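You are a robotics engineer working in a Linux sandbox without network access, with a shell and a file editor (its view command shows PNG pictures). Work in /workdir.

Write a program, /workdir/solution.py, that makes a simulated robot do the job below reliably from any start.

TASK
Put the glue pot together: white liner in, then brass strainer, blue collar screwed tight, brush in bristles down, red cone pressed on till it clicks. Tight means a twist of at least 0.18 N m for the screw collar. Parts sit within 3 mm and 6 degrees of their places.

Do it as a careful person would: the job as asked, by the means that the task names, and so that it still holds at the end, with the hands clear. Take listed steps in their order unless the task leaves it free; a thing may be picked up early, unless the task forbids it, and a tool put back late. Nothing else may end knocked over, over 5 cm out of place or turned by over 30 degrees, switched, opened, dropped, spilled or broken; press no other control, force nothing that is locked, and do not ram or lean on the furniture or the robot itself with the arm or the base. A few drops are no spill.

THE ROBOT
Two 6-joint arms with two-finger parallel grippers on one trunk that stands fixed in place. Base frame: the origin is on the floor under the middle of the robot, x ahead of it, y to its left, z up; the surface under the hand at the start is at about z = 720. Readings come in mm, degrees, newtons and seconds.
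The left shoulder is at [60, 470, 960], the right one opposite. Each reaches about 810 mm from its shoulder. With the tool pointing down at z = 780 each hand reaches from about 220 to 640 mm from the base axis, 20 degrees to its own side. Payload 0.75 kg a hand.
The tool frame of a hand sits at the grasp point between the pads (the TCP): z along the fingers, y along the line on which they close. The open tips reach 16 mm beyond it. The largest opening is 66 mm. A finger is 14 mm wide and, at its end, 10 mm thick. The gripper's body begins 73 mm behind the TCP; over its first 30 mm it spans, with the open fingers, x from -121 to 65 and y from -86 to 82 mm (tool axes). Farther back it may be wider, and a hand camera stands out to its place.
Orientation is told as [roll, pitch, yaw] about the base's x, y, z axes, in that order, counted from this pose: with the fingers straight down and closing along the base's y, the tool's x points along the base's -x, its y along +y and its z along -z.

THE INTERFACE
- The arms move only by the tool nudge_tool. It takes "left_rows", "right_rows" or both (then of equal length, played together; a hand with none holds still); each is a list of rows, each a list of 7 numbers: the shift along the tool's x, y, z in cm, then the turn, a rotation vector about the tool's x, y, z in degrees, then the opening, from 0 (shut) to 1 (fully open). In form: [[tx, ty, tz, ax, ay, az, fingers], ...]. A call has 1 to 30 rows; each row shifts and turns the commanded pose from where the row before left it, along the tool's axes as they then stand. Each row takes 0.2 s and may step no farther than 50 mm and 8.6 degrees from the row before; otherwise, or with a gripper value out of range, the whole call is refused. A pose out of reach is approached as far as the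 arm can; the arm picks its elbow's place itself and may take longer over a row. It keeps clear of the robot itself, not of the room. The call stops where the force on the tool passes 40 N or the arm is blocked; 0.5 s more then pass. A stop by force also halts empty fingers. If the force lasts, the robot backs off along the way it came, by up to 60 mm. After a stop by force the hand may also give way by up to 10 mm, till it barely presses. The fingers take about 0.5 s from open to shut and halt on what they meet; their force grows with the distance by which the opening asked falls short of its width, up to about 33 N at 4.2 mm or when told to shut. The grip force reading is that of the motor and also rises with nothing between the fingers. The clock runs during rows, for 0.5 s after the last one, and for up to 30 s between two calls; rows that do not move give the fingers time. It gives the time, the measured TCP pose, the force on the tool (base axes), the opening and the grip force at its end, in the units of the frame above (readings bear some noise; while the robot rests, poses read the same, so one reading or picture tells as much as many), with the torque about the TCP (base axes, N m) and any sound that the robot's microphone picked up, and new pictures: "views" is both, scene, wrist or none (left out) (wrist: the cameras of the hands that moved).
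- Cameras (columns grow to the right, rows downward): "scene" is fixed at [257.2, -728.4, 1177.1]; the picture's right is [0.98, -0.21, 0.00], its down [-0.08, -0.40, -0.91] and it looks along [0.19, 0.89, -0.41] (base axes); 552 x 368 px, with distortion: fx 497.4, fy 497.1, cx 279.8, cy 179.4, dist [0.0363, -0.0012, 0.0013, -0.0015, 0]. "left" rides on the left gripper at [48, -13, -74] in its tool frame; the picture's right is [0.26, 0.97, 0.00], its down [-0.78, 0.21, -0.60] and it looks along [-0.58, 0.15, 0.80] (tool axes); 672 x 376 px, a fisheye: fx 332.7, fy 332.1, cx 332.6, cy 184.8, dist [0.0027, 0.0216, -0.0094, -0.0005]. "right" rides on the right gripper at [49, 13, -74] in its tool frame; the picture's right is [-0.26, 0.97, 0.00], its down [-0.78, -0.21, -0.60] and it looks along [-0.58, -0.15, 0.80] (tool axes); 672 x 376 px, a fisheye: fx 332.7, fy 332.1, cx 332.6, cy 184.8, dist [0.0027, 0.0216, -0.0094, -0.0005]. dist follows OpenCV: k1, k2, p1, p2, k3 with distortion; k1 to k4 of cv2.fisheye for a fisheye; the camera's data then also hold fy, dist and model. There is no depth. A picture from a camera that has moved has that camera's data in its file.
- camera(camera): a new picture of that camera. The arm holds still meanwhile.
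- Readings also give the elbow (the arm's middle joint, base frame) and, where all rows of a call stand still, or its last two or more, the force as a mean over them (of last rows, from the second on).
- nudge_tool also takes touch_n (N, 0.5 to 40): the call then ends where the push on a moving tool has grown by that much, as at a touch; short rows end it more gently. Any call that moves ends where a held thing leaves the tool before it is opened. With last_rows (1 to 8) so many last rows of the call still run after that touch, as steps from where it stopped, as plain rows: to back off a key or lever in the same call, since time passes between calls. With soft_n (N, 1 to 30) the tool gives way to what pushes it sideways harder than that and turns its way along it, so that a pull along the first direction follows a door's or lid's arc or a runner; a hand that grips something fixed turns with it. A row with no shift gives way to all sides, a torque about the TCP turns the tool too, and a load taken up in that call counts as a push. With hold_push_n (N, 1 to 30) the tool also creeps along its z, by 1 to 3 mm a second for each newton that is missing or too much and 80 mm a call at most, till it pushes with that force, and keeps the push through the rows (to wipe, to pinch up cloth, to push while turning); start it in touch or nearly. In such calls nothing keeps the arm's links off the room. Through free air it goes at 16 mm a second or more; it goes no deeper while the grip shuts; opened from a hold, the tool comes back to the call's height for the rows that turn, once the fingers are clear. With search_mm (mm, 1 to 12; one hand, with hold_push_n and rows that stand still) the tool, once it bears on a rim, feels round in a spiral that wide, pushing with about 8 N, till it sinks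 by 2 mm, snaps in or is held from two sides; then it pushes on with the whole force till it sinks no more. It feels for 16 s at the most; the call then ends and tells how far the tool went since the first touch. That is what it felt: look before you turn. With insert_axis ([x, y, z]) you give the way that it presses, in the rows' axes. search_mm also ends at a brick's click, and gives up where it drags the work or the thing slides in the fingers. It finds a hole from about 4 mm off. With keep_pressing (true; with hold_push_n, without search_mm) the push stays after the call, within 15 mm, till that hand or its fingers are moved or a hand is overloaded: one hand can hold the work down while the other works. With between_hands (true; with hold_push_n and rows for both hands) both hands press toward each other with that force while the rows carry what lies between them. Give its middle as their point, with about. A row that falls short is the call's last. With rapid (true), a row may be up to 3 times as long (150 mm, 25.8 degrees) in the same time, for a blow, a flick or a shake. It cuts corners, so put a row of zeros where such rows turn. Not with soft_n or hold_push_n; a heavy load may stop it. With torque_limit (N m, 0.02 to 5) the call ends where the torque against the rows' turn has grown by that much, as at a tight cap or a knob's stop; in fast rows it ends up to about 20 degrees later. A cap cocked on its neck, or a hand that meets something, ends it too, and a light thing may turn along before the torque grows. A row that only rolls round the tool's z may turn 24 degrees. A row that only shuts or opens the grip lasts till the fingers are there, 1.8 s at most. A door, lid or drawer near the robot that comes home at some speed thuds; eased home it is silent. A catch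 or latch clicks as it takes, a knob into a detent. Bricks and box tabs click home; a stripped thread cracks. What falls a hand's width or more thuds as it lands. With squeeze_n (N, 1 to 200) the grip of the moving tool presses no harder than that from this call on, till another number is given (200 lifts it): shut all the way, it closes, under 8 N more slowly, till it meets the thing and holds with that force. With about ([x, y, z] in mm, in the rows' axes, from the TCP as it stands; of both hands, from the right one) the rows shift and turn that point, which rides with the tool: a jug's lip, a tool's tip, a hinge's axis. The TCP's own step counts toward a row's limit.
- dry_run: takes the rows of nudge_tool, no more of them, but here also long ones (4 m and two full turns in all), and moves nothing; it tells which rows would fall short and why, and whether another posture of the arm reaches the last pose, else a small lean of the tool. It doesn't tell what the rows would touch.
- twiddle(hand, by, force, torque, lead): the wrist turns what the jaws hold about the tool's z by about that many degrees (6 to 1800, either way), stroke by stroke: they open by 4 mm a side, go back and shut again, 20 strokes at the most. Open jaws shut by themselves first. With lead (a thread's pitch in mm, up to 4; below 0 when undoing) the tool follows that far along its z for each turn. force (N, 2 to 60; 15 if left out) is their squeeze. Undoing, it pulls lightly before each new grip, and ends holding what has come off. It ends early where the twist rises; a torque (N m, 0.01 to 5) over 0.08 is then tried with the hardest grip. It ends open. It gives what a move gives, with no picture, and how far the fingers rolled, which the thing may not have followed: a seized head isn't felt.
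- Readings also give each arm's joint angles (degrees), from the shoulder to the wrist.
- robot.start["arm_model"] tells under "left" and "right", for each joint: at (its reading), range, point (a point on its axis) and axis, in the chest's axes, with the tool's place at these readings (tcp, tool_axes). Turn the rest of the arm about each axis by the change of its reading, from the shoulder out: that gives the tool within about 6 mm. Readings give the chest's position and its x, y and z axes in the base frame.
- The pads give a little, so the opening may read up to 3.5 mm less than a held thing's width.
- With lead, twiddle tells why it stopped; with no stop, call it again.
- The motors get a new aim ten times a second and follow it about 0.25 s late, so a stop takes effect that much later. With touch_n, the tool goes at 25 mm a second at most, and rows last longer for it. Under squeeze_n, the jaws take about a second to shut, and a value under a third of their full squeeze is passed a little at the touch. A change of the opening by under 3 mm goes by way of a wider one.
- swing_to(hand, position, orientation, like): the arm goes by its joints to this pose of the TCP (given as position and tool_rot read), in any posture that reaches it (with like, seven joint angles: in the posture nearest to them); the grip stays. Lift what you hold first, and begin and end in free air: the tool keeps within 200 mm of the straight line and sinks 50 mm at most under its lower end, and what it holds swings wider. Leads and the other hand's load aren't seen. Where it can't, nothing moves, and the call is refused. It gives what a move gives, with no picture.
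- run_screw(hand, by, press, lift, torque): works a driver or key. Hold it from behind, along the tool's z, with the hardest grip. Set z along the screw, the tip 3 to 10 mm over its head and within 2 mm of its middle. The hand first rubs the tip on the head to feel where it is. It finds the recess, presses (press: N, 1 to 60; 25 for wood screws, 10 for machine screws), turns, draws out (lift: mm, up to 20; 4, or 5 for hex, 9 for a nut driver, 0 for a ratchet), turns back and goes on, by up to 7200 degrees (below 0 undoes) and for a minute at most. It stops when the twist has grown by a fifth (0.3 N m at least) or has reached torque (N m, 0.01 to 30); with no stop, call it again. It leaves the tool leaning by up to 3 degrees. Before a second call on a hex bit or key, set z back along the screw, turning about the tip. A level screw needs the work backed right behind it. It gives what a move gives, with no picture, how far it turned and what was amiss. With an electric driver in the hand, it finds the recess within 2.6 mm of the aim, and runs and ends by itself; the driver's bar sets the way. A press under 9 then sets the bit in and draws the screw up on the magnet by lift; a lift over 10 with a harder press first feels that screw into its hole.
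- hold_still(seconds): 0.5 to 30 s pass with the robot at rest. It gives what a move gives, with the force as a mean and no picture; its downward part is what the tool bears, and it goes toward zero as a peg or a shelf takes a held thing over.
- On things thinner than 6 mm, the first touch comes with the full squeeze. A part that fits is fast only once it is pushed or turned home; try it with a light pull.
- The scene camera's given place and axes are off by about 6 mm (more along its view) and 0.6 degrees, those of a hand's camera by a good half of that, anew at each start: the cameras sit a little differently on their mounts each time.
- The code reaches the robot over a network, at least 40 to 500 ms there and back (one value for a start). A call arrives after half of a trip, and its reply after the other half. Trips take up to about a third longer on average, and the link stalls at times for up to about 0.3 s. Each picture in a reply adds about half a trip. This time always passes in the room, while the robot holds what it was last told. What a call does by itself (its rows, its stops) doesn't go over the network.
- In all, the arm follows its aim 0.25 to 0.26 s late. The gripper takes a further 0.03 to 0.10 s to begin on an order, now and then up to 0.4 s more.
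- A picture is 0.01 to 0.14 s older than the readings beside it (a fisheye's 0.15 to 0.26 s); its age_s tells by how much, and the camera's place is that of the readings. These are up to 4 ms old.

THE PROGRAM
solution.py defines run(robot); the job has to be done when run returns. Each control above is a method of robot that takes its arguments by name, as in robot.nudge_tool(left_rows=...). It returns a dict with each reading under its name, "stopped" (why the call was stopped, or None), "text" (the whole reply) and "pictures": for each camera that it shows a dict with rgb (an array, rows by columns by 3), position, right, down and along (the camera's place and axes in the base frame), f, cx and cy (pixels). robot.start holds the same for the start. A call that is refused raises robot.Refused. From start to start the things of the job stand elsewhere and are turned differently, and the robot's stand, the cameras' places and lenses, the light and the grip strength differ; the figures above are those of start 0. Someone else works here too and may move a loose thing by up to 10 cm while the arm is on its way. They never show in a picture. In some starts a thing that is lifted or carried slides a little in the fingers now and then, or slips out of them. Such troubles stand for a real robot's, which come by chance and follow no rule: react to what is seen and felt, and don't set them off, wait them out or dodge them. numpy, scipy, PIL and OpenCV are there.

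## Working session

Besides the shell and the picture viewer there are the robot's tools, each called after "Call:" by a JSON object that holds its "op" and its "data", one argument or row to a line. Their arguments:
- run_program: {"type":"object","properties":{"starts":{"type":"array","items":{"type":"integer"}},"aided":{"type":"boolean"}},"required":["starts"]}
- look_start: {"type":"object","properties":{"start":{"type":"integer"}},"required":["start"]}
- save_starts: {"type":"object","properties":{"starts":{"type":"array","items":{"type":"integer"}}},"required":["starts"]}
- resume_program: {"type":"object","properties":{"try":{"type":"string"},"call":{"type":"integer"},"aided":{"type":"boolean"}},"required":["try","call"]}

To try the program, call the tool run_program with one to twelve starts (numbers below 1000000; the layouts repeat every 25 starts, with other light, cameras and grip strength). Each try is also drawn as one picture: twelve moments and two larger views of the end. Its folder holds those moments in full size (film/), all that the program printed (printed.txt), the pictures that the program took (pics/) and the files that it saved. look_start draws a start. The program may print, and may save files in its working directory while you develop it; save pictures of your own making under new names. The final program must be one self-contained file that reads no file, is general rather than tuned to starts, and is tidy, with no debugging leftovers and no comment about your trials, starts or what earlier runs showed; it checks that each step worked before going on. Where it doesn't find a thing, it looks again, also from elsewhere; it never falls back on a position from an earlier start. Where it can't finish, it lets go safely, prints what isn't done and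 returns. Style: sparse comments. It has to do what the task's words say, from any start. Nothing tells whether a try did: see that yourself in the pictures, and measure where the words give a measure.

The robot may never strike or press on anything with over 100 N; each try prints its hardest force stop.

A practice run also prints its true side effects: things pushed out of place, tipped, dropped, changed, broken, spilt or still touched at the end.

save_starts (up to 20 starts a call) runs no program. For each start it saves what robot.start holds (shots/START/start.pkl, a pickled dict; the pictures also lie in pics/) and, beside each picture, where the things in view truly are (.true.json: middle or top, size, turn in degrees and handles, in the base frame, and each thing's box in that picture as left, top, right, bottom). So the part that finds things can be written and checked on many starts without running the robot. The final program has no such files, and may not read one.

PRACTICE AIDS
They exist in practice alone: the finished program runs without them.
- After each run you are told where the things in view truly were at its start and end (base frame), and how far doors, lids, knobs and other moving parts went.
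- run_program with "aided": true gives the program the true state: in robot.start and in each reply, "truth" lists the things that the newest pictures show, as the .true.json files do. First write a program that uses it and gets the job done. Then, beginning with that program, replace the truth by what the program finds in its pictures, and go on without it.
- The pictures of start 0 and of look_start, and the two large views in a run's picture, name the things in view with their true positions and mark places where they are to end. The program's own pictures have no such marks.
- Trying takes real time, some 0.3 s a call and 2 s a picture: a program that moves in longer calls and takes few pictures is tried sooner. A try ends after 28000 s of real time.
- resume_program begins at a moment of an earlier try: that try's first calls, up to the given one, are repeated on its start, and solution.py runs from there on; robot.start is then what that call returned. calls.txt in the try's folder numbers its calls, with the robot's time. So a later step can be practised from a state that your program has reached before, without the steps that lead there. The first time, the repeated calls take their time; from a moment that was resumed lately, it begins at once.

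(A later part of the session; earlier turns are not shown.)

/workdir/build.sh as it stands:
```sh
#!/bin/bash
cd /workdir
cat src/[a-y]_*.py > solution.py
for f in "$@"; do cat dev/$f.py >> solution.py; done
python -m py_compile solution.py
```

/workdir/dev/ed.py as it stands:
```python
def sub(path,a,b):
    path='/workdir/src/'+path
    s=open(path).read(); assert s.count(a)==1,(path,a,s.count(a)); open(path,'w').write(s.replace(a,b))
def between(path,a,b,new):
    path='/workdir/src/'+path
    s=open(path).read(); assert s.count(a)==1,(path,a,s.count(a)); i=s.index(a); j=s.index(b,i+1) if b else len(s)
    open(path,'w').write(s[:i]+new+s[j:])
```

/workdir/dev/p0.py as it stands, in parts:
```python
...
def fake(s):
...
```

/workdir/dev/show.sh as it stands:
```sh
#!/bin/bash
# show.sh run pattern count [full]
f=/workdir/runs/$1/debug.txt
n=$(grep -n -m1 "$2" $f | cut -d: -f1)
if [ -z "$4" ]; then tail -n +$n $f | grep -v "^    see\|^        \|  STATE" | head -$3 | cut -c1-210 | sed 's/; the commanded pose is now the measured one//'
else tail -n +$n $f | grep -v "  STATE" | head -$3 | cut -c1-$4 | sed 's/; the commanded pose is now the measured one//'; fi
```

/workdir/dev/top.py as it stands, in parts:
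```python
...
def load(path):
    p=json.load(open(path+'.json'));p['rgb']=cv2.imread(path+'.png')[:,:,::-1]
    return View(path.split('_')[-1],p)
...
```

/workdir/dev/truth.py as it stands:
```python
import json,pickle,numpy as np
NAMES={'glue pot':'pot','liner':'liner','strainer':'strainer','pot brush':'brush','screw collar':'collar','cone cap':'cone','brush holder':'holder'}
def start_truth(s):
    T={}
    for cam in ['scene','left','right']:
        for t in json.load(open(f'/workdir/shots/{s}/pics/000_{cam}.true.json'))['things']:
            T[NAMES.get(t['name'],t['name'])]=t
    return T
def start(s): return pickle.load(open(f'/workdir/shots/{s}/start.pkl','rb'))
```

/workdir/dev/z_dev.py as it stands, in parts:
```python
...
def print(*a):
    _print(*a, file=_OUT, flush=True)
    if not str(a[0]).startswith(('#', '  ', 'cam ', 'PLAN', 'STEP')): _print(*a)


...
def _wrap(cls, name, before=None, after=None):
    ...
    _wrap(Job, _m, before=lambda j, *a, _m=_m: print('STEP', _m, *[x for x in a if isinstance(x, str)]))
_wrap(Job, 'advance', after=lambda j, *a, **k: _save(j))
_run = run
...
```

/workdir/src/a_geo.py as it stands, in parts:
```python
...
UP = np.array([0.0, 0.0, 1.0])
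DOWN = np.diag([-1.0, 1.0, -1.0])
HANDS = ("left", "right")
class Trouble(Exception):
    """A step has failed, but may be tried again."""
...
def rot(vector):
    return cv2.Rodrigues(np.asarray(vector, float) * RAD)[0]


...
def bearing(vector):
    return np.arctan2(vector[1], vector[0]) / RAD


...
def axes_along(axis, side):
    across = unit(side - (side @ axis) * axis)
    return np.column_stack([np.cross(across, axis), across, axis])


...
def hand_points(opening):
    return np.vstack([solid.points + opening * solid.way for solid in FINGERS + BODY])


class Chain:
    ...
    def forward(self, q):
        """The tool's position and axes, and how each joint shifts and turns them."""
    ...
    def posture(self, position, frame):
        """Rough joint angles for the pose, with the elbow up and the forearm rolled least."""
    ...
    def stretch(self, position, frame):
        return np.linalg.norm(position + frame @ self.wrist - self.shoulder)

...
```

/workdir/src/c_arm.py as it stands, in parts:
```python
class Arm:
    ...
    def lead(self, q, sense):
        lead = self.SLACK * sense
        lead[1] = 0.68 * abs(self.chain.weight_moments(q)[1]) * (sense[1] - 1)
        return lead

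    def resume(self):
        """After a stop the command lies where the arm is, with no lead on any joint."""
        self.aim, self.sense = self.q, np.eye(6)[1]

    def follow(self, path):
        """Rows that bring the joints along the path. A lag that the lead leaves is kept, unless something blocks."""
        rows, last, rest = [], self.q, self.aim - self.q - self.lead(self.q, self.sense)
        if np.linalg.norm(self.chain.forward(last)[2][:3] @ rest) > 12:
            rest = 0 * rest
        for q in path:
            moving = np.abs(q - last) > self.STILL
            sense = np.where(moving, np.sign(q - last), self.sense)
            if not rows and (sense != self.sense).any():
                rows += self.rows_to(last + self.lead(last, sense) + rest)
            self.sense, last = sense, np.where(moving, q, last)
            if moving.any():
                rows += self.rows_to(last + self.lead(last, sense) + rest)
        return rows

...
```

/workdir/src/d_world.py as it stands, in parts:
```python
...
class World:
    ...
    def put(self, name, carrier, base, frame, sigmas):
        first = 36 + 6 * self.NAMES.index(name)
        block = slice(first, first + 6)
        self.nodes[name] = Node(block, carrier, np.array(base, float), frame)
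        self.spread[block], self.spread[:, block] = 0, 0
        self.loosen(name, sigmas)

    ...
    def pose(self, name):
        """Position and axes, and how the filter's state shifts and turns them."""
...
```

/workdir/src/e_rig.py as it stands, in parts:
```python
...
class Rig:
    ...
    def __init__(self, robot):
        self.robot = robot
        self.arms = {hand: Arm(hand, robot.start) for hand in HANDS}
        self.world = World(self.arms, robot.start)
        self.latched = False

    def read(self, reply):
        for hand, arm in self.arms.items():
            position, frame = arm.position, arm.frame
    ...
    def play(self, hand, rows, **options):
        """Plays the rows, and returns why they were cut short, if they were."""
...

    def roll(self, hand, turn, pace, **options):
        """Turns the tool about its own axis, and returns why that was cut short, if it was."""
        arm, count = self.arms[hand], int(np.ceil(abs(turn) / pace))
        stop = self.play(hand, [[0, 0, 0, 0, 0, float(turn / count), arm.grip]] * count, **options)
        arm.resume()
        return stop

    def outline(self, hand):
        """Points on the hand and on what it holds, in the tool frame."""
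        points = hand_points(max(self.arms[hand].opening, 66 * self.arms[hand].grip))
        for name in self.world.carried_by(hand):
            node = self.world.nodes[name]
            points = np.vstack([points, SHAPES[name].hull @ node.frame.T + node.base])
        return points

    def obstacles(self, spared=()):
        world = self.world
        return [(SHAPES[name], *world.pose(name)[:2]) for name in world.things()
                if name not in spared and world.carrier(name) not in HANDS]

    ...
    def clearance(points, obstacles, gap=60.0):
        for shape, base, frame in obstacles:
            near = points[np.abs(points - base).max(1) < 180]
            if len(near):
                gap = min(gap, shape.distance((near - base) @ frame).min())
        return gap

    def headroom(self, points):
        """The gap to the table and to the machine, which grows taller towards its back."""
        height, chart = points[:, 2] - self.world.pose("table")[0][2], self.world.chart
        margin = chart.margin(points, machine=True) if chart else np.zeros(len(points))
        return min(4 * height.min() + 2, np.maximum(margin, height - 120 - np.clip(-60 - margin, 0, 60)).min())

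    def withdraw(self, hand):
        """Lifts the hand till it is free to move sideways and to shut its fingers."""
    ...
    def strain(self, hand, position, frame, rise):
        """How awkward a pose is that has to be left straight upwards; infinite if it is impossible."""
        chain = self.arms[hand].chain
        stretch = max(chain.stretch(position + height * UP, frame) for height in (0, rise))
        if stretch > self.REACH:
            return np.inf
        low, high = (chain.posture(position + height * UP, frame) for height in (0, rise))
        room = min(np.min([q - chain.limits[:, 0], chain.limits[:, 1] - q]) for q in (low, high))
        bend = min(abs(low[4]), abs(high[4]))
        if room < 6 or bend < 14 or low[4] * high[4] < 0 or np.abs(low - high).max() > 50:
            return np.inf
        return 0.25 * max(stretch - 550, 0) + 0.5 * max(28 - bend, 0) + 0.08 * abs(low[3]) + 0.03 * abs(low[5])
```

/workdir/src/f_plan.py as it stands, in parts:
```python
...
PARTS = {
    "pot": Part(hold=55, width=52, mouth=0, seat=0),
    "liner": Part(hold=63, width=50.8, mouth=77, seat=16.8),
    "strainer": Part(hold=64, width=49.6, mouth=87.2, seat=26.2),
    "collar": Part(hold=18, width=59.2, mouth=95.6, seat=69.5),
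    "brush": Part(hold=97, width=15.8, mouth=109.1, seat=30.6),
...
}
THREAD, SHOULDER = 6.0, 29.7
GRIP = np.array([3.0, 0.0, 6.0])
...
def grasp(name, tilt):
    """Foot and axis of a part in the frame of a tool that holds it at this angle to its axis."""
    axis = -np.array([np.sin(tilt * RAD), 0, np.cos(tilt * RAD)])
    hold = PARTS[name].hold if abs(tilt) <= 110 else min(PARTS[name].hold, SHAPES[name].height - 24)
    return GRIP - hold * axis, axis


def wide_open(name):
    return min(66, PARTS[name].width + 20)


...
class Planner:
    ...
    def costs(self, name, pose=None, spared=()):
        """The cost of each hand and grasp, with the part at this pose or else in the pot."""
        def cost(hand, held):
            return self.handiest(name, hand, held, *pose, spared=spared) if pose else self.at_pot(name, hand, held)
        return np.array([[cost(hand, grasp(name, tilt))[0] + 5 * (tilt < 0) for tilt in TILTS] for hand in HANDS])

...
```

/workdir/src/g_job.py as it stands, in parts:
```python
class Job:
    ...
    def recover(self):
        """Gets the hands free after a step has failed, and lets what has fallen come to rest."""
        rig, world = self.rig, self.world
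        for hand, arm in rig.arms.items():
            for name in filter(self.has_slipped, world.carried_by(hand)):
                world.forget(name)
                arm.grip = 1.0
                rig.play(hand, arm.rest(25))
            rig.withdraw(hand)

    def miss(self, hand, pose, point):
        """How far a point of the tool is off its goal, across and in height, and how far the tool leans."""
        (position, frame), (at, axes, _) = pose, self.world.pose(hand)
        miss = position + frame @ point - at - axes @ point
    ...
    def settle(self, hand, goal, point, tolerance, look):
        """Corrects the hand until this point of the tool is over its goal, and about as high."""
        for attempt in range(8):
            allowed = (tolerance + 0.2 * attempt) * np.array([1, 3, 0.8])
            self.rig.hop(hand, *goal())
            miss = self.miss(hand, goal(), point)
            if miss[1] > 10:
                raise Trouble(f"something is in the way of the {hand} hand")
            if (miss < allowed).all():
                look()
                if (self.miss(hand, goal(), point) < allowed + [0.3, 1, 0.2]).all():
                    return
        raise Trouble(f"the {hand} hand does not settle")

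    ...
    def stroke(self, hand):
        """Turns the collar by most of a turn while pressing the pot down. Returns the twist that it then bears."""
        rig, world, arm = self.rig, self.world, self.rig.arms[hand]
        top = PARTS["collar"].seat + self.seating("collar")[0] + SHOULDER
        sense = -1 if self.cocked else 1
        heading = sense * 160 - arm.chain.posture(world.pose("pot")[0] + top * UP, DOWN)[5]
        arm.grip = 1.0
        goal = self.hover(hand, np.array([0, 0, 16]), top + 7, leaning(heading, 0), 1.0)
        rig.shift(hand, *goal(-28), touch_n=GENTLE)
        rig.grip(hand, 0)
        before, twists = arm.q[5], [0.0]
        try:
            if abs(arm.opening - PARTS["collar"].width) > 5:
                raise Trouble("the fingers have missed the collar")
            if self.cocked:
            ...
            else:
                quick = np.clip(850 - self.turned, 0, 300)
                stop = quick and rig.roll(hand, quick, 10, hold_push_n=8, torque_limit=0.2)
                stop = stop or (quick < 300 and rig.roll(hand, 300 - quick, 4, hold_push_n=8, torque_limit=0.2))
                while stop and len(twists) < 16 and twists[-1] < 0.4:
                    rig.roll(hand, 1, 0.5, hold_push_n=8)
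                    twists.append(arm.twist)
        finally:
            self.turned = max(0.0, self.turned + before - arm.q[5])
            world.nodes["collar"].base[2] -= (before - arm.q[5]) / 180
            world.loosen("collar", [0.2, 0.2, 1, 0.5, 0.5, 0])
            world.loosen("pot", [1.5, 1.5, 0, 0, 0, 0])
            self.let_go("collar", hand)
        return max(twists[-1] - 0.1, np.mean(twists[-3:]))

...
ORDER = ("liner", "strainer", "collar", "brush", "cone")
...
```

```bash
cd /workdir/dev; python - <<'E'
from ed import *
sub('g_job.py','''        sense = -1 if self.cocked else 1
        heading = sense * 160 - arm.chain.posture(world.pose("pot")[0] + top * UP, DOWN)[5]
''','''        middle = arm.chain.senses[5] * arm.chain.posture(world.pose("pot")[0] + top * UP, DOWN)[5]
        heading = middle + (-160 if self.cocked else 160)
''')
sub('g_job.py','''            self.turned = max(0.0, self.turned + before - arm.q[5])
            world.nodes["collar"].base[2] -= (before - arm.q[5]) / 180
''','''            turn = arm.chain.senses[5] * (arm.q[5] - before)
            self.turned = max(0.0, self.turned + turn)
            world.nodes["collar"].base[2] -= PITCH * turn / 360
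''')
sub('f_plan.py','THREAD, SHOULDER = 6.0, 29.7','THREAD, PITCH, SHOULDER = 6.0, 2.0, 29.7')
between('e_rig.py','    def roll(','    def outline','''    def roll(self, hand, turn, pace, **options):
        """Turns the tool about its own axis, and tells whether the torque has stopped it."""
        arm, count = self.arms[hand], int(np.ceil(abs(turn) / pace))
        stop = self.play(hand, [[0, 0, 0, 0, 0, float(turn / count), arm.grip]] * count, **options)
        arm.resume()
        if stop and "torque" not in stop:
            raise Trouble(stop)
        return bool(stop)

    def realign(self, hand):
        """Sets the command to where the hand is."""
        reply = self.reply
        self.read(self.robot.swing_to(hand=hand, position=reply[hand + "_position"], orientation=reply[hand + "_tool_rot"],
                                      like=reply[hand + "_joint angles"]))
        self.arms[hand].resume()

''')
sub('e_rig.py','''        self.latched = False

    def read(self, reply):
''','''        self.reply, self.latched = robot.start, False

    def read(self, reply):
        self.reply = reply
''')
sub('g_job.py','''            rig.withdraw(hand)

    def miss''','''            rig.withdraw(hand)
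            if arm.astray():
                rig.realign(hand)

    def miss''')
sub('g_job.py','''            if miss[1] > 10:
''','''            if miss[1] > 10 or self.rig.arms[hand].astray():
''')
between('c_arm.py','    def follow(','        for q in path','''    def lag(self):
        return self.aim - self.q - self.lead(self.q, self.sense)

    def astray(self):
        return np.linalg.norm(self.chain.forward(self.q)[2][:3] @ self.lag()) > 12

    def follow(self, path):
        """Rows that bring the joints along the path. A lag that the lead leaves is kept, unless it is too large."""
        rows, last, rest = [], self.q, 0 if self.astray() else self.lag()
''')
E
cd ..; python - <<'E'
import pickle,glob,numpy as np
L=pickle.load(open('runs/019_start13/log.pkl','rb'))
print({k:type(v) for k,v in L[5][2].items()})
print([ (l[2]['stopped']) for l in L if l[2].get('stopped')])
E
dev/show.sh 019_start13 "STEP pick left\|STEP pick" 200 | grep -v "miss\|views" | cut -c1-170 | head -150
```

```text
{'stopped': <class 'NoneType'>, 'text': <class 'str'>, 'time': <class 'float'>, 'left_position': <class 'list'>, 'left_tool_rot': <class 'list'>, 'left_wrist_force': <class 'list'>, 'left_wrist_torque': <class 'list'>, 'left_opening': <class 'float'>, 'left_finger_force': <class 'float'>, 'left_joint angles': <class 'list'>, 'left_elbow': <class 'list'>, 'right_position': <class 'list'>, 'right_tool_rot': <class 'list'>, 'right_wrist_force': <class 'list'>, 'right_wrist_torque': <class 'list'>, 'right_opening': <class 'float'>, 'right_finger_force': <class 'float'>, 'right_joint angles': <class 'list'>, 'right_elbow': <class 'list'>, "left joints allow a turn about the tool's z of": <class 'list'>, 'chest position': <class 'list'>, 'chest axes': <class 'list'>, 'truth': <class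 'list'>, 'pictures': <class 'dict'>}
['stopped in row 19 (left hand): the torque grew by the amount asked; the commanded pose is now the measured one']
STEP pick liner left
#13 t71.6 nudge l n18  p[432.8 233.9 836.3] F[-5.5  4.5  1.3] Tz0.03 op65.7/0.1 
#15 t75.8 nudge l n9  p[435.5 234.6 814.7] F[ 2.2 -0.7  3.7] Tz-0.02 op65.7/0.0 
#16 t78.5 nudge l n9  p[437.8 235.2 815.3] F[ 0.9 -0.5  3. ] Tz-0.02 op65.7/0.1 
#18 t82.3 nudge l n6 touch_=14 p[437.1 234.7 790.6] F[ 0.9 -1.7  2.9] Tz-0.02 op65.7/0.1 
#20 t85.3 nudge l n2  p[436.7 234.9 790.1] F[0.8 0.6 6.9] Tz-0.01 op49.7/33.1 
#21 t87.3 nudge l n6  p[437.8 234.8 814.3] F[ 0.6 -1.4 -4.8] Tz-0.01 op49.7/33.1 
STEP insert liner left
#23 t96.5 nudge l n30  p[482.6  57.3 939. ] F[-8.7  9.4 -2.9] Tz0.02 op49.7/32.5 
#24 t99.3 nudge l n10  p[475.9  39.4 897.6] F[ 11.  -11.5  -0.1] Tz0.05 op49.7/32.8 
#26 t104.8 nudge l n9  p[475.9  37.5 869.5] F[-4.8  6.   0.1] Tz-0.02 op49.7/33.2 
#27 t107.4 nudge l n9  p[476.4  37.7 873.9] F[ 1.4 -0.9  2.9] Tz-0.03 op49.7/32.8 
    seating liner [67.1  0.2  0.2]
#29 t116.6 nudge l n28 hold_p=5 p[476.8  36.4 837. ] F[-0.8  0.9  6.2] Tz-0.02 op49.7/33.4 
    seating liner [30.8  1.4  0.1]
#30 t120.6 nudge l n16 hold_p=6 p[477.1  36.4 826.3] F[-3.1  3.7  7.1] Tz-0.03 op49.7/32.9 
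    seating liner [20.1  1.5  0.3]
#31 t123.8 nudge l n12 hold_p=7 p[477.3  36.2 824. ] F[-3.1  3.3  8.2] Tz-0.03 op49.7/33.0 
    seating liner [17.8  1.8  0.3]
#32 t126.7 nudge l n11 hold_p=7 p[477.   36.2 821.5] F[-4.6  3.5  9. ] Tz-0.02 op49.7/32.0 
    seating liner [14.4  1.5  0.2]
#34 t130.9 nudge l n2  p[477.7  35.7 814.3] F[ 1.8 -3.5  2.1] Tz-0.01 op65.7/0.0 
#35 t133.0 nudge l n6  p[477.3  35.7 844.9] F[ 0.4 -0.7 -3.7] Tz-0.01 op65.7/0.1 
    seating liner [-0.4  0.3  0.4]
PLAN strainer left tilt 15 cost 21 heading -20
STEP pick strainer left
#37 t142.2 nudge l n14  p[565.9 164.8 834.4] F[ 1.4 -1.7  3.1] Tz0.0 op65.7/0.0 
#39 t146.9 nudge l n11  p[582.5 153.5 816.5] F[-4.8  2.5  1.7] Tz-0.05 op65.7/0.2 
#40 t149.6 nudge l n9  p[585.8 156.3 819.3] F[ 0.6 -0.2  3.3] Tz-0.02 op65.7/0.0 
#41 t152.2 nudge l n9  p[584.  158.4 817.1] F[0.9 0.5 2.1] Tz-0.01 op65.7/0.0 
#42 t154.8 nudge l n9  p[585.2 155.7 818.6] F[ 0.8 -0.9  3.5] Tz-0.02 op65.7/0.0 
#44 t158.6 nudge l n6 touch_=14 p[583.3 157.  792. ] F[ 2.1 -1.5  1.8] Tz-0.03 op65.7/0.0 
#46 t161.6 nudge l n2  p[583.2 157.5 790.8] F[ 1.  -2.1  4.6] Tz-0.01 op48.2/33.1 
#47 t163.6 nudge l n6  p[583.5 157.5 819.1] F[ 0.7 -0.1 -5.2] Tz-0.05 op48.2/32.6 
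STEP insert strainer left
#49 t168.6 nudge l n12  p[474.8  42.4 906.3] F[ 7.8 -7.3 -2.3] Tz0.02 op48.2/33.1 
#51 t174.0 nudge l n9  p[475.4  37.  882.5] F[ 2.3 -2.   2.9] Tz-0.02 op48.2/33.5 
#52 t176.6 nudge l n9  p[474.7  38.9 886. ] F[ 1.6 -1.4  2.6] Tz-0.04 op48.2/33.0 
    seating strainer [69.5  0.8  0.3]
#54 t185.9 nudge l n29 hold_p=5 p[475.4  37.3 825.9] F[-2.5  2.3  7.4] Tz-0.04 op48.2/33.0 
    seating strainer [9.8 1.3 0.3]
    seating strainer [9.8 1.4 0.4]
#56 t190.1 nudge l n2  p[474.6  38.3 824.6] F[-4.4  2.6  1.4] Tz-0.03 op66.1/0.1 
#57 t192.1 nudge l n6  p[475.7  36.7 856.2] F[-0.9 -0.1 -4.8] Tz-0.02 op66.1/0.1 
    seating strainer [-0.8  0.2  0.4]
STEP slide_pot
PLAN pot left tilt 10 cost 14 heading -50
#59 t199.2 nudge l n5  p[468.9  47.  860.7] F[-8.5  9.   0.3] Tz-0.03 op66.1/0.2 
#61 t203.6 nudge l n9  p[474.4  37.4 842. ] F[ 2.  -1.2  3.4] Tz-0.05 op66.1/0.0 
#62 t206.2 nudge l n9  p[476.5  37.1 841.6] F[ 1.6 -1.4  3.3] Tz-0.07 op66.1/0.1 
#64 t211.9 nudge l n12 touch_=14 p[474.   36.  783.6] F[ 1.6 -1.   2. ] Tz-0.01 op66.1/0.1 
#66 t215.1 nudge l n2  p[475.4  37.3 782.8] F[-5.9  9.3  2.2] Tz0.14 op50.3/33.4 
#67 t217.6 nudge l n8  p[466.8  41.1 783.5] F[ 15.6 -11.6  -6.9] Tz0.11 op50.5/33.2 
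#68 t219.0 nudge l n2  p[459.9  37.8 783.5] F[ 0.9 -1.2 -4.1] Tz-0.01 op66.2/0.0 
#69 t222.1 nudge l n11  p[461.1  36.  857.1] F[ 1.6 -1.3 -4.8] Tz0.0 op66.2/0.1 
PLAN collar right tilt 25 cost 40 heading -100
STEP pick collar right
#71 t234.2 nudge l n27  p[365.3 371.7 984.6] F[ 6.4 -2.   0. ] Tz0.02 op66.2/0.0 
#72 t241.2 nudge r n30  p[ 448.8 -214.1  880.1] F[-8.6 -5.7 -0.8] Tz-0.01 op65.8/0.0 
#73 t244.9 nudge r n15  p[ 435.1 -141.4  802.4] F[-9.5 -9.5  0.9] Tz0.02 op65.8/0.0 
#75 t249.9 nudge r n13  p[ 428.8 -174.6  784.9] F[2.5 0.6 3.2] Tz0.01 op65.8/0.1 
#76 t252.5 nudge r n9  p[ 430.2 -173.8  785.8] F[1.5 1.5 2.9] Tz0.02 op65.8/0.0 
#78 t257.1 nudge r n9 touch_=14 p[ 431.  -171.9  747.2] F[-5.9 -5.4  2.2] Tz-0.08 op65.8/0.0 
#80 t260.0 nudge r n2  p[ 431.6 -171.3  746.8] F[-5.3 -5.   3.1] Tz0.0 op57.4/32.8 
#81 t262.0 nudge r n6  p[ 430.2 -173.3  770.7] F[ 8.6  7.6 -5.4] Tz0.01 op57.4/33.4 
STEP insert collar right
#83 t271.2 nudge r n30  p[467.8   2.3 862.5] F[ -9.8 -11.5  -1.2] Tz-0.06 op57.4/32.2 
#84 t273.6 nudge r n8  p[469.3  43.1 871.8] F[ -7.8 -10.8  -0.2] Tz0.0 op57.4/33.2 
#86 t279.1 nudge r n9  p[470.7  44.3 848.7] F[2.7 2.7 2.2] Tz0.01 op57.4/33.1 
    seating collar [31.9  0.7  0.2]
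#88 t286.0 nudge r n16 hold_p=5 p[469.7  44.3 822. ] F[-0.7 -3.2  8.2] Tz-0.02 op57.4/33.0 
    seating collar [5.6 0.8 0.2]
    seating collar [5.5 0.3 0.1]
#90 t290.1 nudge r n2  p[469.4  44.3 820.7] F[6.6 7.2 0. ] Tz0.0 op66.1/0.0 
#91 t292.8 nudge r n9  p[468.1  45.3 877.4] F[-0.3 -0.3 -4.4] Tz0.0 op66.1/0.1 
STEP stroke left
    seating collar [6. 0. 0.]
#92 t299.8 nudge r n30  p[ 370.6 -360.8  990.3] F[ 6.1  1.9 -0.7] Tz-0.05 op66.1/0.0 
#93 t301.6 nudge r n5  p[ 357.1 -369.3  990. ] F[7.3 2.3 0.1] Tz-0.02 op66.1/0.0 
#94 t308.7 nudge l n30  p[489.4 160.4 951.1] F[-9.6  6.1 -2.6] Tz-0.01 op66.2/0.0 
#95 t313.3 nudge l n19  p[465.   39.9 856. ] F[ 2.2 -2.8  2.6] Tz-0.02 op66.2/0.1 
#96 t315.9 nudge l n9  p[466.8  43.1 847.8] F[0.8 0.  1.5] Tz0.03 op66.2/0.1 
#98 t320.8 nudge l n7 touch_=14 p[466.6  43.1 820.5] F[ 3.  -3.9  2.7] Tz0.0 op66.2/0.1 
#99 t322.8 nudge l n2  p[467.   43.5 820.1] F[ 1.1 -2.   4.9] Tz0.03 op57.7/32.8 
#100 t329.6 nudge l n30 hold_p=8 torque=0.2 p[466.9  43.  818. ] F[-2.4  1.4 10.6] Tz0.06 op57.7/33.2 
#101 t330.8 nudge l n2  p[467.4  42.3 814.4] F[ 1.9 -1.7  2.5] Tz0.04 op65.8/0.1 
#102 t333.4 nudge l n9  p[468.1  42.5 869.3] F[ 2.8 -3.4 -4.2] Tz0.0 op65.8/0.1 
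    seating collar [4.5 0.4 0.2]
STEP stroke left
    seating collar [4.5 0.4 0.2]
#104 t342.9 nudge l n30  p[468.1  43.7 878.3] F[ 4.1 -4.   2. ] Tz0.01 op65.8/0.2 
#105 t349.6 nudge l n30  p[467.   45.7 874.6] F[-9.9 10.  -1.9] Tz0.01 op65.8/0.0 
#106 t351.3 nudge l n4  p[466.6  46.3 852.9] F[-0.6  1.2  0.8] Tz-0.01 op65.8/0.0 
#107 t353.9 nudge l n9  p[469.4  43.8 840.9] F[ 1.2 -0.9  2.7] Tz0.03 op65.8/0.0 
#108 t356.7 nudge l n10  p[467.6  45.  848.4] F[ 2.2 -2.1  2.7] Tz-0.02 op65.8/0.0 
#109 t359.5 nudge l n10  p[467.7  42.9 845.4] F[ 1.9 -1.5  2.8] Tz-0.02 op65.8/0.0 
#111 t364.0 nudge l n6 touch_=14 p[467.9  42.5 816.4] F[ 2.9 -3.1  1.9] Tz0.02 op65.8/0.1 
#112 t365.4 nudge l n2  p[467.5  42.3 816.1] F[ 2.9 -2.3  5.9] Tz0.04 op57.9/33.0 
#113 t372.2 nudge l n30 hold_p=8 torque=0.2 p[468.2  42.7 814.1] F[-4.6  2.4 10. ] Tz0.09 op57.9/32.8 
#114 t373.4 nudge l n2  p[468.3  42.8 809.1] F[-8.   8.7  1.8] Tz0.01 op66.3/0.1 
#115 t376.1 nudge l n9  p[467.9  43.  866.7] F[-1.4 -0.9 -4. ] Tz-0.03 op66.3/0.1 
    seating collar [2.7 0.4 0.2]
STEP stroke left
    seating collar [2.7 0.4 0.2]
#117 t385.6 nudge l n30  p[468.4  44.3 873.7] F[ 6.5 -6.1  1.6] Tz-0.01 op66.3/0.1 
#118 t392.4 nudge l n30  p[468.3  42.5 878.5] F[-3.   2.7  0.5] Tz-0.02 op66.3/0.0 
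#119 t393.9 nudge l n4  p[465.8  45.3 849.4] F[ 4.4 -4.2  2.2] Tz0.0 op66.3/0.1 
#120 t396.6 nudge l n9  p[467.3  43.7 837. ] F[ 3.2 -1.9  1.6] Tz0.01 op66.3/0.1 
#121 t399.4 nudge l n10  p[469.2  42.3 847.9] F[ 0.8 -1.   2.8] Tz-0.03 op66.3/0.1 
#122 t402.0 nudge l n9  p[466.9  44.1 845.5] F[ 1.  -1.1  2.8] Tz-0.03 op66.3/0.0 
#124 t406.6 nudge l n7 touch_=14 p[466.9  44.3 814.6] F[-6.9  7.9  2. ] Tz0.02 op66.3/0.0 
#125 t407.9 nudge l n2  p[467.   44.2 814.5] F[-8.8  8.9  2.9] Tz0.07 op58.2/33.0 
#126 t413.9 nudge l n26 hold_p=8 torque=0.2 p[466.5  42.  812.6] F[-15.7  14.    7.7] Tz0.08 op58.2/32.5 
#127 t417.4 nudge l n13 hold_p=8 torque=0.2 p[466.4  42.7 812.8] F[-11.  12.   4.] Tz0.03 op58.2/33.2 
#128 t419.0 nudge l n2  p[467.1  43.4 810.8] F[-1.5  1.6  2.6] Tz0.02 op66.1/0.1 
#129 t421.9 nudge l n9  p[467.1  43.5 866.3] F[-0.3  0.7 -4.8] Tz-0.06 op66.1/0.0 
    seating collar [1.1 0.4 0.2]
STEP stroke left
    seating collar [1.1 0.4 0.2]
#131 t431.5 nudge l n30  p[468.1  44.2 875.5] F[-7.4  9.8 -1.1] Tz-0.02 op66.1/0.0 
#132 t438.3 nudge l n30  p[468.9  43.1 877.6] F[-10.8  12.1  -1.2] Tz-0.04 op66.1/0.1 
#133 t440.1 nudge l n5  p[468.3  44.  855.4] F[ 2.6 -3.7  2.8] Tz-0.01 op66.1/0.0 
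#134 t442.7 nudge l n9  p[466.1  43.4 841.6] F[-9.4 11.9 -0.3] Tz-0.04 op66.1/0.1 
#135 t445.5 nudge l n10  p[469.6  42.4 848.2] F[ 1.6 -1.4  2.7] Tz-0.01 op66.1/0.1 
#136 t448.1 nudge l n9  p[469.   43.1 843.7] F[ 0.8 -0.7  2.2] Tz-0.01 op66.1/0.1 
#138 t452.4 nudge l n7 touch_=14 p[468.1  43.2 815.3] F[ 2.2 -2.   2.2] Tz0.01 op66.1/0.1 
#139 t454.3 nudge l n2  p[467.7  42.5 814.9] F[ 7.  -6.3 12.3] Tz-0.06 op58.1/33.3 
#140 t461.1 nudge l n30 hold_p=8 torque=0.2 p[467.6  42.8 814. ] F[-3.3  3.4 11. ] Tz0.09 op58.1/33.0 
#141 t465.7 nudge l n30 hold_p=8 torque=0.2 p[467.3  42.6 813.9] F[-9.5 10.5 -4.5] Tz-0.31 op58.1/32.5 ['stopped in row 19 (left hand): the torque grew by the amount aske
#142 t466.9 nudge l n2 hold_p=8 p[467.4  42.4 813.7] F[-12.6  13.7   2.7] Tz-0.05 op58.1/32.7 
#143 t468.1 nudge l n2 hold_p=8 p[467.6  42.4 813.6] F[-7.1  5.7 11. ] Tz0.29 op58.1/33.0 
#144 t469.3 nudge l n2 hold_p=8 p[467.7  42.3 813.6] F[-8.   7.1 10.7] Tz0.36 op58.1/33.4 
#145 t470.4 nudge l n2 hold_p=8 p[467.7  42.3 813.6] F[-7.   6.2 10.4] Tz0.4 op58.1/33.3 
#146 t471.9 nudge l n2  p[469.1  40.9 811. ] F[-4.3  3.2  2.3] Tz0.0 op65.7/0.1 
#147 t474.6 nudge l n9  p[467.5  42.2 865.5] F[ 0.3  0.2 -5. ] Tz0.02 op65.7/0.1 
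    seating collar [0.1 0.3 0.3]
PLAN brush left tilt 10 cost 19 heading -40
STEP pick brush left
#149 t484.1 nudge l n22  p[471.1 151.  877.4] F[ 8.6 -7.1 -1.2] Tz-0.03 op36.1/0.0 
#151 t488.4 nudge l n9  p[473.  145.7 861.5] F[ 1.  -0.5  2.4] Tz-0.05 op36.1/0.0 
#153 t492.5 nudge l n8 touch_=14 p[472.8 145.6 824.7] F[ 1.5 -0.9  2. ] Tz-0.02 op36.1/0.1 
#155 t495.4 nudge l n2  p[472.9 146.4 823.1] F[ 1.8 -2.1  8. ] Tz0.0 op14.4/32.6 
#156 t497.4 nudge l n6  p[473.7 145.8 849.7] F[-1.1  0.5 -4.6] Tz0.02 op14.4/33.3 
STEP insert brush left
#158 t504.7 nudge l n23  p[463.3  42.3 963.9] F[-9.9 11.  -3.1] Tz-0.02 op14.4/33.2 
#160 t509.4 nudge l n9  p[467.8  40.3 938.8] F[ 11.9 -12.4   1.2] Tz-0.04 op14.4/33.0 
#161 t512.2 nudge l n10  p[469.2  40.5 940.6] F[ 10.3 -11.3   1.4] Tz-0.02 op14.4/33.0 
#163 t519.8 nudge l n14 touch_=14 p[469.9  37.7 875.2] F[ 1.5 -0.6  2.6] Tz0.0 op14.4/33.3 
#164 t522.4 nudge l n9  p[468.8  40.6 854.7] F[-4.3  5.6  2.7] Tz0.03 op14.4/32.9 
```

```bash
cd /workdir; python - <<'E'
s=open('dev/z_dev.py').read()
s=s.replace("_wrap(Job, 'advance'","""_lag = lambda a: np.linalg.norm(a.chain.forward(a.q)[2][:3] @ a.lag())
_wrap(Arm, 'follow', before=lambda a, p: _lag(a) > 8 and print('    LAG', a.hand, round(_lag(a), 1)))
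_wrap(Job, 'advance'""")
open('dev/z_dev.py','w').write(s)
E
./build.sh z_dev; cat dev/lib.py; cd dev; cat > p8.py <<'E'
from p0 import *
j=fake(8);P=j.planner;w=j.world;rig=j.rig
for n in ORDER[:-1]:w.put(n,'pot',PARTS[n].seat*UP,np.eye(3),[1]*6)
base,frame,_=w.pose('cone');print(base,w.pose('pot')[0],w.pose('holder')[0])
here=P.costs('cone',(base,frame[:,2]));print(here.round(0));print(P.costs('cone').round(0))
for hand in HANDS:
  for tilt in (10,20,30,40,50,60):
    held=grasp('cone',tilt);out=[]
    first=axes_along(UP,np.array([0,1.,0]))@axes_along(held[1],np.array([0,1.,0])).T
    for roll in range(0,360,10):
        f=rot(roll*UP)@first
        s=rig.strain(hand,base-f@held[0],f,60)
        if s<np.inf:
            placed=(hand_points(wide_open('cone'))-held[0])@f.T+base
            out.append((round(bearing(-f[:,0])),round(s),round(rig.clearance(placed,rig.obstacles(['cone']))),round(rig.headroom(placed))))
    print(hand,tilt,out)
E
OMP_NUM_THREADS=1 python p8.py
```

```text
import sys,glob,pickle,types
src=''.join(open(f).read() for f in sorted(glob.glob('/workdir/src/[a-y]_*.py')))
exec(compile(src,'core','exec'))
from truth import *
np.set_printoptions(suppress=True,precision=2,linewidth=200)
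def paint(im,v,pts,col=(255,0,255),s=2):
    for p in v.pixels(pts):cv2.circle(im,(int((p[0]+.5)*s*16-8),int((p[1]+.5)*s*16-8)),12,col,-1,cv2.LINE_AA,4)
def big(v,s=2):return cv2.resize(np.clip(255*(v.image/255)**.75,0,255).astype(np.uint8)[:,:,::-1],None,fx=s,fy=s,interpolation=cv2.INTER_CUBIC)
[613. -89. 720.] [486. -71. 720.] [592. -10. 720.]
[[inf inf inf inf inf inf inf inf inf inf inf inf inf inf inf inf inf inf inf inf inf inf inf inf inf inf inf inf inf inf inf inf]
 [inf inf inf inf inf inf inf inf inf inf inf inf inf inf inf inf inf inf inf inf inf inf inf inf inf inf inf inf inf inf inf inf]]
[[inf inf inf inf inf inf 44. 36. inf inf inf inf inf inf inf inf inf 26. 25. 27. 32. 36. 39. inf inf inf inf inf inf inf inf inf]
 [inf inf inf inf inf inf 42. 34. 26. 18. inf 12. 10.  8. 10. 13. 16. 21. 26. 30. 33. 36. 37. inf inf inf inf inf inf inf inf inf]]
left 10 []
left 20 []
left 30 []
left 40 []
left 50 []
left 60 []
right 10 []
right 20 []
right 30 []
right 40 [(10, 7, -10, 20), (20, 6, -11, 20), (30, 6, -15, 20), (40, 7, -17, 20), (50, 6, -7, 20), (60, 8, 2, 20)]
right 50 [(10, 10, -14, 23), (20, 16, -15, 23), (50, 15, -8, 23), (60, 10, 2, 23)]
right 60 [(10, 8, -20, -16), (20, 10, -18, -16), (50, 10, -6, -16), (60, 8, 3, -16)]
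```

Call:
{"op": "look_start", "data": {
  "start": 8
}}

```text
time: 0.0
left_position: [350.7, 51.2, 1016.4]
left_tool_rot: [0.7, 0.5, -0.1]
left_wrist_force: [-0.4, 1.0, -0.2]
left_wrist_torque: [0.06, 0.0, 0.02]
left_opening: 66.1
left_finger_force: 0.0
left_joint angles: [55.2, 33.5, 0.0, 49.1, 0.0, 98.3, 55.1]
left_elbow: [182.9, 293.5, 1178.2]
right_position: [462.8, -353.1, 1012.5]
right_tool_rot: [-0.1, 0.7, 0.1]
right_wrist_force: [-0.2, -0.2, -0.6]
right_wrist_torque: [0.0, -0.01, 0.03]
right_opening: 66.0
right_finger_force: 0.1
right_joint angles: [16.2, 12.5, 0.0, 82.8, 0.1, 85.4, 16.0]
right_elbow: [178.0, -436.3, 1239.4]
chest position: [0.1, 0.0, 959.9]
chest axes: [[1.0, -0.0002, 0.0], [0.0002, 1.0, 0.0], [0.0, 0.0, 1.0]]
pictures: runs/020_start8/pics/000_scene.png, runs/020_start8/pics/000_right.png, runs/020_start8/pics/000_left.png
```

View /workdir/runs/020_start8/pics/000_scene.png

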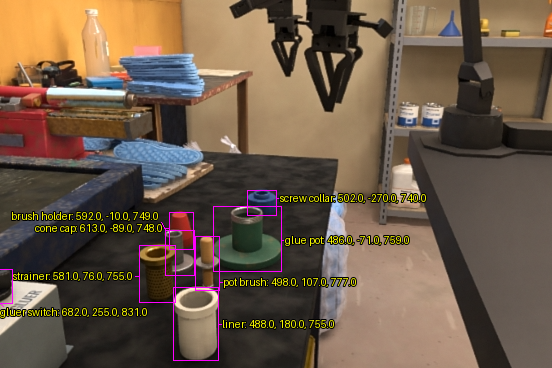

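```bash
cd /workdir/dev; cat > p9.py <<'E'
from p0 import *
j=fake(8);P=j.planner;w=j.world;rig=j.rig
for n in ORDER[:-1]:w.put(n,'pot',PARTS[n].seat*UP,np.eye(3),[1]*6)
base,frame,_=w.pose('cone')
hand='right'
for tilt in (25,30,35,40,45,50,55,60):
    held=grasp('cone',tilt);out=[]
    first=axes_along(UP,np.array([0,1.,0]))@axes_along(held[1],np.array([0,1.,0])).T
    for roll in range(0,360,10):
        f=rot(roll*UP)@first
        ch=rig.arms[hand].chain
        st=[ch.stretch(base-f@held[0]+h*UP,f) for h in (0,60)]
        if st[0]<605:
            placed=(hand_points(wide_open('cone'))-held[0])@f.T+base
            out.append((round(bearing(-f[:,0])),*map(round,st),round(min(rig.strain(hand,base-f@held[0],f,60),999)),round(rig.clearance(placed,rig.obstacles(['cone'])))))
    print(hand,tilt,sorted(out))
print(ch.links,ch.links.sum())
E
OMP_NUM_THREADS=1 python p9.py
```

```text
right 25 [(10, 597, 596, 999, -3), (20, 591, 591, 999, 6), (30, 589, 588, 999, 0), (40, 589, 588, 999, -11), (50, 592, 591, 999, -8), (60, 598, 597, 999, 2)]
right 30 [(0, 593, 592, 999, -2), (10, 583, 582, 999, -4), (20, 577, 575, 999, 1), (30, 573, 572, 999, -6), (40, 573, 572, 999, -12), (50, 577, 576, 999, -7), (60, 584, 583, 999, 2), (70, 594, 593, 999, 9)]
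right 35 [(-10, 597, 595, 999, -6), (0, 582, 580, 999, -6), (10, 571, 569, 999, -8), (20, 563, 561, 6, -5), (30, 559, 556, 4, -14), (40, 559, 557, 4, -15), (50, 563, 561, 6, -7), (60, 572, 569, 999, 3), (70, 584, 581, 999, 9), (80, 598, 596, 999, 13)]
right 40 [(-10, 589, 586, 999, -9), (0, 573, 569, 999, -10), (10, 560, 556, 7, -10), (20, 550, 547, 6, -11), (30, 546, 542, 6, -15), (40, 546, 542, 7, -17), (50, 551, 547, 6, -7), (60, 561, 557, 8, 2), (70, 574, 571, 999, 9), (80, 591, 588, 999, 14)]
right 45 [(-20, 605, 600, 999, -14), (-10, 583, 578, 999, -11), (0, 564, 560, 999, -12), (10, 550, 545, 7, -13), (20, 539, 534, 11, -11), (30, 534, 529, 999, -17), (40, 534, 529, 999, -17), (50, 540, 535, 11, -8), (60, 551, 546, 7, 3), (70, 566, 561, 999, 9), (80, 585, 580, 999, 16)]
right 50 [(-20, 601, 596, 999, -16), (-10, 578, 572, 999, -13), (0, 557, 551, 999, -14), (10, 541, 535, 10, -14), (20, 530, 523, 16, -15), (30, 524, 517, 999, -17), (40, 524, 518, 999, -16), (50, 531, 524, 15, -8), (60, 542, 536, 10, 2), (70, 559, 553, 999, 9), (80, 580, 574, 999, 19), (90, 604, 598, 999, 32)]
right 55 [(-20, 599, 592, 999, -17), (-10, 574, 566, 999, -13), (0, 552, 544, 999, -24), (10, 534, 526, 12, -18), (20, 522, 514, 14, -17), (30, 516, 507, 999, -17), (40, 516, 507, 999, -16), (50, 523, 514, 13, -8), (60, 536, 528, 11, 2), (70, 554, 546, 999, 10), (80, 576, 569, 999, 20), (90, 602, 595, 999, 31)]
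right 60 [(-20, 599, 590, 999, -19), (-10, 572, 562, 999, -11), (0, 548, 539, 999, -21), (10, 529, 519, 8, -20), (20, 516, 506, 10, -18), (30, 509, 499, 999, -18), (40, 510, 499, 999, -17), (50, 517, 507, 10, -6), (60, 531, 521, 8, 3), (70, 550, 540, 999, 10), (80, 574, 565, 999, 18), (90, 601, 592, 999, 30)]
[305.84 299.97] 605.8157425113875
```

```bash
cd /workdir/dev; cat > p9.py <<'E'
from p0 import *
j=fake(8);P=j.planner;w=j.world;rig=j.rig
for n in ORDER[:-1]:w.put(n,'pot',PARTS[n].seat*UP,np.eye(3),[1]*6)
base,frame,_=w.pose('cone')
hand='right';ch=rig.arms[hand].chain
for tilt in (-60,-45,-30,35,40,45,50,55,60):
    held=grasp('cone',tilt);out=[]
    first=axes_along(UP,np.array([0,1.,0]))@axes_along(held[1],np.array([0,1.,0])).T
    for roll in range(0,360,10):
        f=rot(roll*UP)@first
        st=[ch.stretch(base-f@held[0]+h*UP,f) for h in (0,60)]
        placed=(hand_points(wide_open('cone'))-held[0])@f.T+base
        c=rig.clearance(placed,rig.obstacles(['cone']))
        if st[0]<598 and c>0:
            print(tilt,round(bearing(f[:,2])),*map(round,st),round(min(rig.strain(hand,base-f@held[0],f,60),999)),round(c),round(rig.headroom(placed)),*[ch.posture(base-f@held[0]+h*UP,f).round() for h in (0,60)])
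print(ch.limits.T)
E
OMP_NUM_THREADS=1 python p9.py
```

```text
-60 60 529 519 10 2 -184 [  26.   63.   69.  -76.  -30. -125.] [  26.   55.   73.  -84.  -29. -116.]
-60 70 549 539 999 15 -184 [23. 67. 61. 88. 39. 65.] [23. 59. 66. 83. 39. 71.]
-60 80 573 564 999 31 -184 [21. 72. 49. 75. 50. 73.] [21. 64. 54. 73. 51. 77.]
-45 60 548 542 8 2 -29 [ 28.  62.  62.  56.  27. 103.] [ 28.  55.  64.  49.  30. 112.]
-45 70 563 558 999 9 -29 [26. 66. 54. 54. 38. 98.] [ 26.  58.  57.  49.  41. 104.]
-45 80 583 578 999 19 -29 [24. 71. 43. 50. 50. 96.] [ 24.  63.  46.  48.  52. 100.]
-30 60 580 578 999 2 23 [ 30.  67.  45.  21.  44. 138.] [ 30.  60.  46.  19.  49. 141.]
-30 70 590 589 999 9 23 [ 29.  70.  37.  25.  52. 127.] [ 29.  64.  38.  23.  56. 129.]
35 60 572 569 999 3 20 [ 30.  65.  50.  28.  38. -49.] [ 30.  58.  51.  25.  42. -45.]
35 70 584 581 999 9 20 [ 28.  69.  42.  32.  46. -60.] [ 28.  62.  44.  30.  51. -56.]
40 60 561 557 8 2 20 [ 29.  63.  56.  39.  32. -60.] [ 29.  56.  58.  35.  36. -54.]
40 70 574 571 999 9 20 [ 27.  67.  48.  42.  41. -69.] [ 27.  60.  50.  38.  45. -65.]
40 80 591 588 999 14 20 [ 26.  72.  37.  41.  53. -75.] [ 26.  65.  39.  39.  56. -71.]
45 60 551 546 7 3 21 [ 28.  62.  60.  54.  27. -74.] [ 28.  55.  63.  47.  31. -66.]
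45 70 566 561 999 9 21 [ 26.  66.  53.  53.  38. -80.] [ 26.  58.  56.  48.  41. -74.]
45 80 585 580 999 16 21 [ 24.  71.  41.  49.  50. -83.] [ 24.  64.  45.  47.  53. -79.]
50 60 542 536 10 2 23 [ 27.  62.  64.  71.  26. -92.] [ 27.  54.  67.  62.  28. -82.]
50 70 559 553 999 9 23 [ 25.  65.  57.  64.  37. -92.] [ 25.  58.  60.  59.  39. -85.]
50 80 580 574 999 19 23 [ 23.  71.  45.  58.  49. -91.] [ 23.  63.  49.  55.  51. -87.]
55 60 536 528 11 2 15 [  27.   62.   67.   88.   27. -109.] [ 27.  54.  70.  79.  27. -98.]
55 70 554 546 999 10 15 [  24.   66.   59.   76.   37. -103.] [ 24.  58.  63.  71.  38. -96.]
55 80 576 569 999 20 15 [ 22.  71.  47.  67.  49. -99.] [ 22.  63.  52.  64.  50. -95.]
60 60 531 521 8 3 -16 [ 26.  63.  69. -77. -30.  57.] [ 26.  55.  73. -85. -29.  66.]
60 70 550 540 999 10 -16 [  24.   67.   61.   87.   39. -113.] [  24.   58.   65.   82.   39. -107.]
60 80 574 565 999 18 -16 [  22.   72.   49.   75.   50. -106.] [  22.   64.   54.   72.   51. -102.]
[[-175. -104.    2. -175. -105. -175.]
 [ 175.   70.  178.  175.  126.  175.]]
```

```bash
cd /workdir/dev; python - <<'E'
from ed import *
sub('e_rig.py','if room < 6 or bend','if room < 2.5 or bend')
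sub('e_rig.py','''        return 0.25 * max(stretch - 550, 0) + 0.5 * max(28 - bend, 0) + 0.08 * abs(low[3]) + 0.03 * abs(low[5])''',
'''        return (0.25 * max(stretch - 550, 0) + 0.5 * max(28 - bend, 0) + 4 * max(8 - room, 0)
                + 0.08 * abs(low[3]) + 0.03 * abs(low[5]))''')
E
cd ..; ./build.sh z_dev; cd dev; OMP_NUM_THREADS=1 python p0.py
```

```text
0 lin l35 c26 | str l35 c26 | col r0 c3 | bru r15 c8 | con r0 c6 15.6
1 lin l0 c0 | str l0 c0 | col r15 c8 | bru r10 c14 | con r5 c13 18.1
2 lin l0 c0 | str l0 c0 | col r25 c21 | bru r30 c25 | con r30 c22 15.7
3 lin l5 c3 | str l0 c2 | col l10 c5 | bru l30 c17 | con r30 c25 15.1
4 lin l5 c10 | str l15 c8 | col r20 c20 | bru r30 c22 | con r35 c18 12.9
5 lin l0 c10 | str l40 c27 | col l0 c8 | bru l30 c15 | con l10 c7 16.7
6 lin l0 c0 | str l0 c0 | col l25 c15 | bru l30 c18 | con r25 c22 14.5
7 lin l0 c0 | str l5 c3 | col l30 c21 | bru l40 c26 | con l5 c3 15.7
8 lin l35 c26 | str l40 c25 | col r5 c10 | bru l40 c28 | con r40 c26 12.5
9 lin l25 c13 | str l15 c12 | SLIDE 25 l10 c16 | col r35 c25 | bru l10 c12 | con r35 c26 13.9
10 lin l0 c4 | str l5 c3 | col r15 c18 | bru r25 c20 | con r20 c19 16.5
11 lin l20 c17 | str l20 c18 | col r0 c0 | bru r5 c3 | con r0 c0 15.4
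12 lin l15 c17 | str l15 c18 | SLIDE 40 r10 c20 | col r0 c10 | bru r35 c21 | con r15 c8 14.5
13 lin l10 c12 | str l20 c10 | SLIDE 15 l10 c17 | col r25 c21 | bru l10 c13 | con r30 c22 13.6
14 lin l0 c0 | str l0 c0 | col r15 c16 | bru l0 c0 | con r20 c17 16.4
15 lin l25 c13 | str l15 c17 | SLIDE 20 r10 c15 | col r0 c10 | bru r10 c13 | con r15 c8 15.2
16 lin l5 c13 | str r30 c23 | SLIDE 15 l10 c15 | col l20 c10 | bru l20 c10 | con r30 c22 14.4
17 lin l5 c3 | str l0 c3 | col r15 c16 | bru r20 c20 | con r20 c16 12.5
18 lin l55 c58 | str r15 c14 | SLIDE 35 r10 c19 | col l0 RELAY [375.  -5. 720.] | bru r20 c10 | con r10 c9 40.0
19 lin l35 c24 | str l35 c25 | SLIDE 25 r10 c17 | col r0 c10 | bru r30 c16 | con r15 c8 10.5
20 lin l0 c0 | str l0 c0 | col l0 c0 | bru l15 c8 | con l25 c16 13.7
21 lin l0 c10 | str l5 c9 | col r15 c14 | bru r20 c18 | con l15 c8 12.3
22 lin l0 c0 | str l0 c0 | col r15 c15 | bru l5 c3 | con l0 c0 12.5
23 lin r20 c11 | str r15 c8 | col r0 c0 | bru r0 c0 | con r0 c0 11.8
24 lin l30 c24 | str l30 c25 | col r20 c10 | bru l35 c26 | con r10 c7 10.4
```

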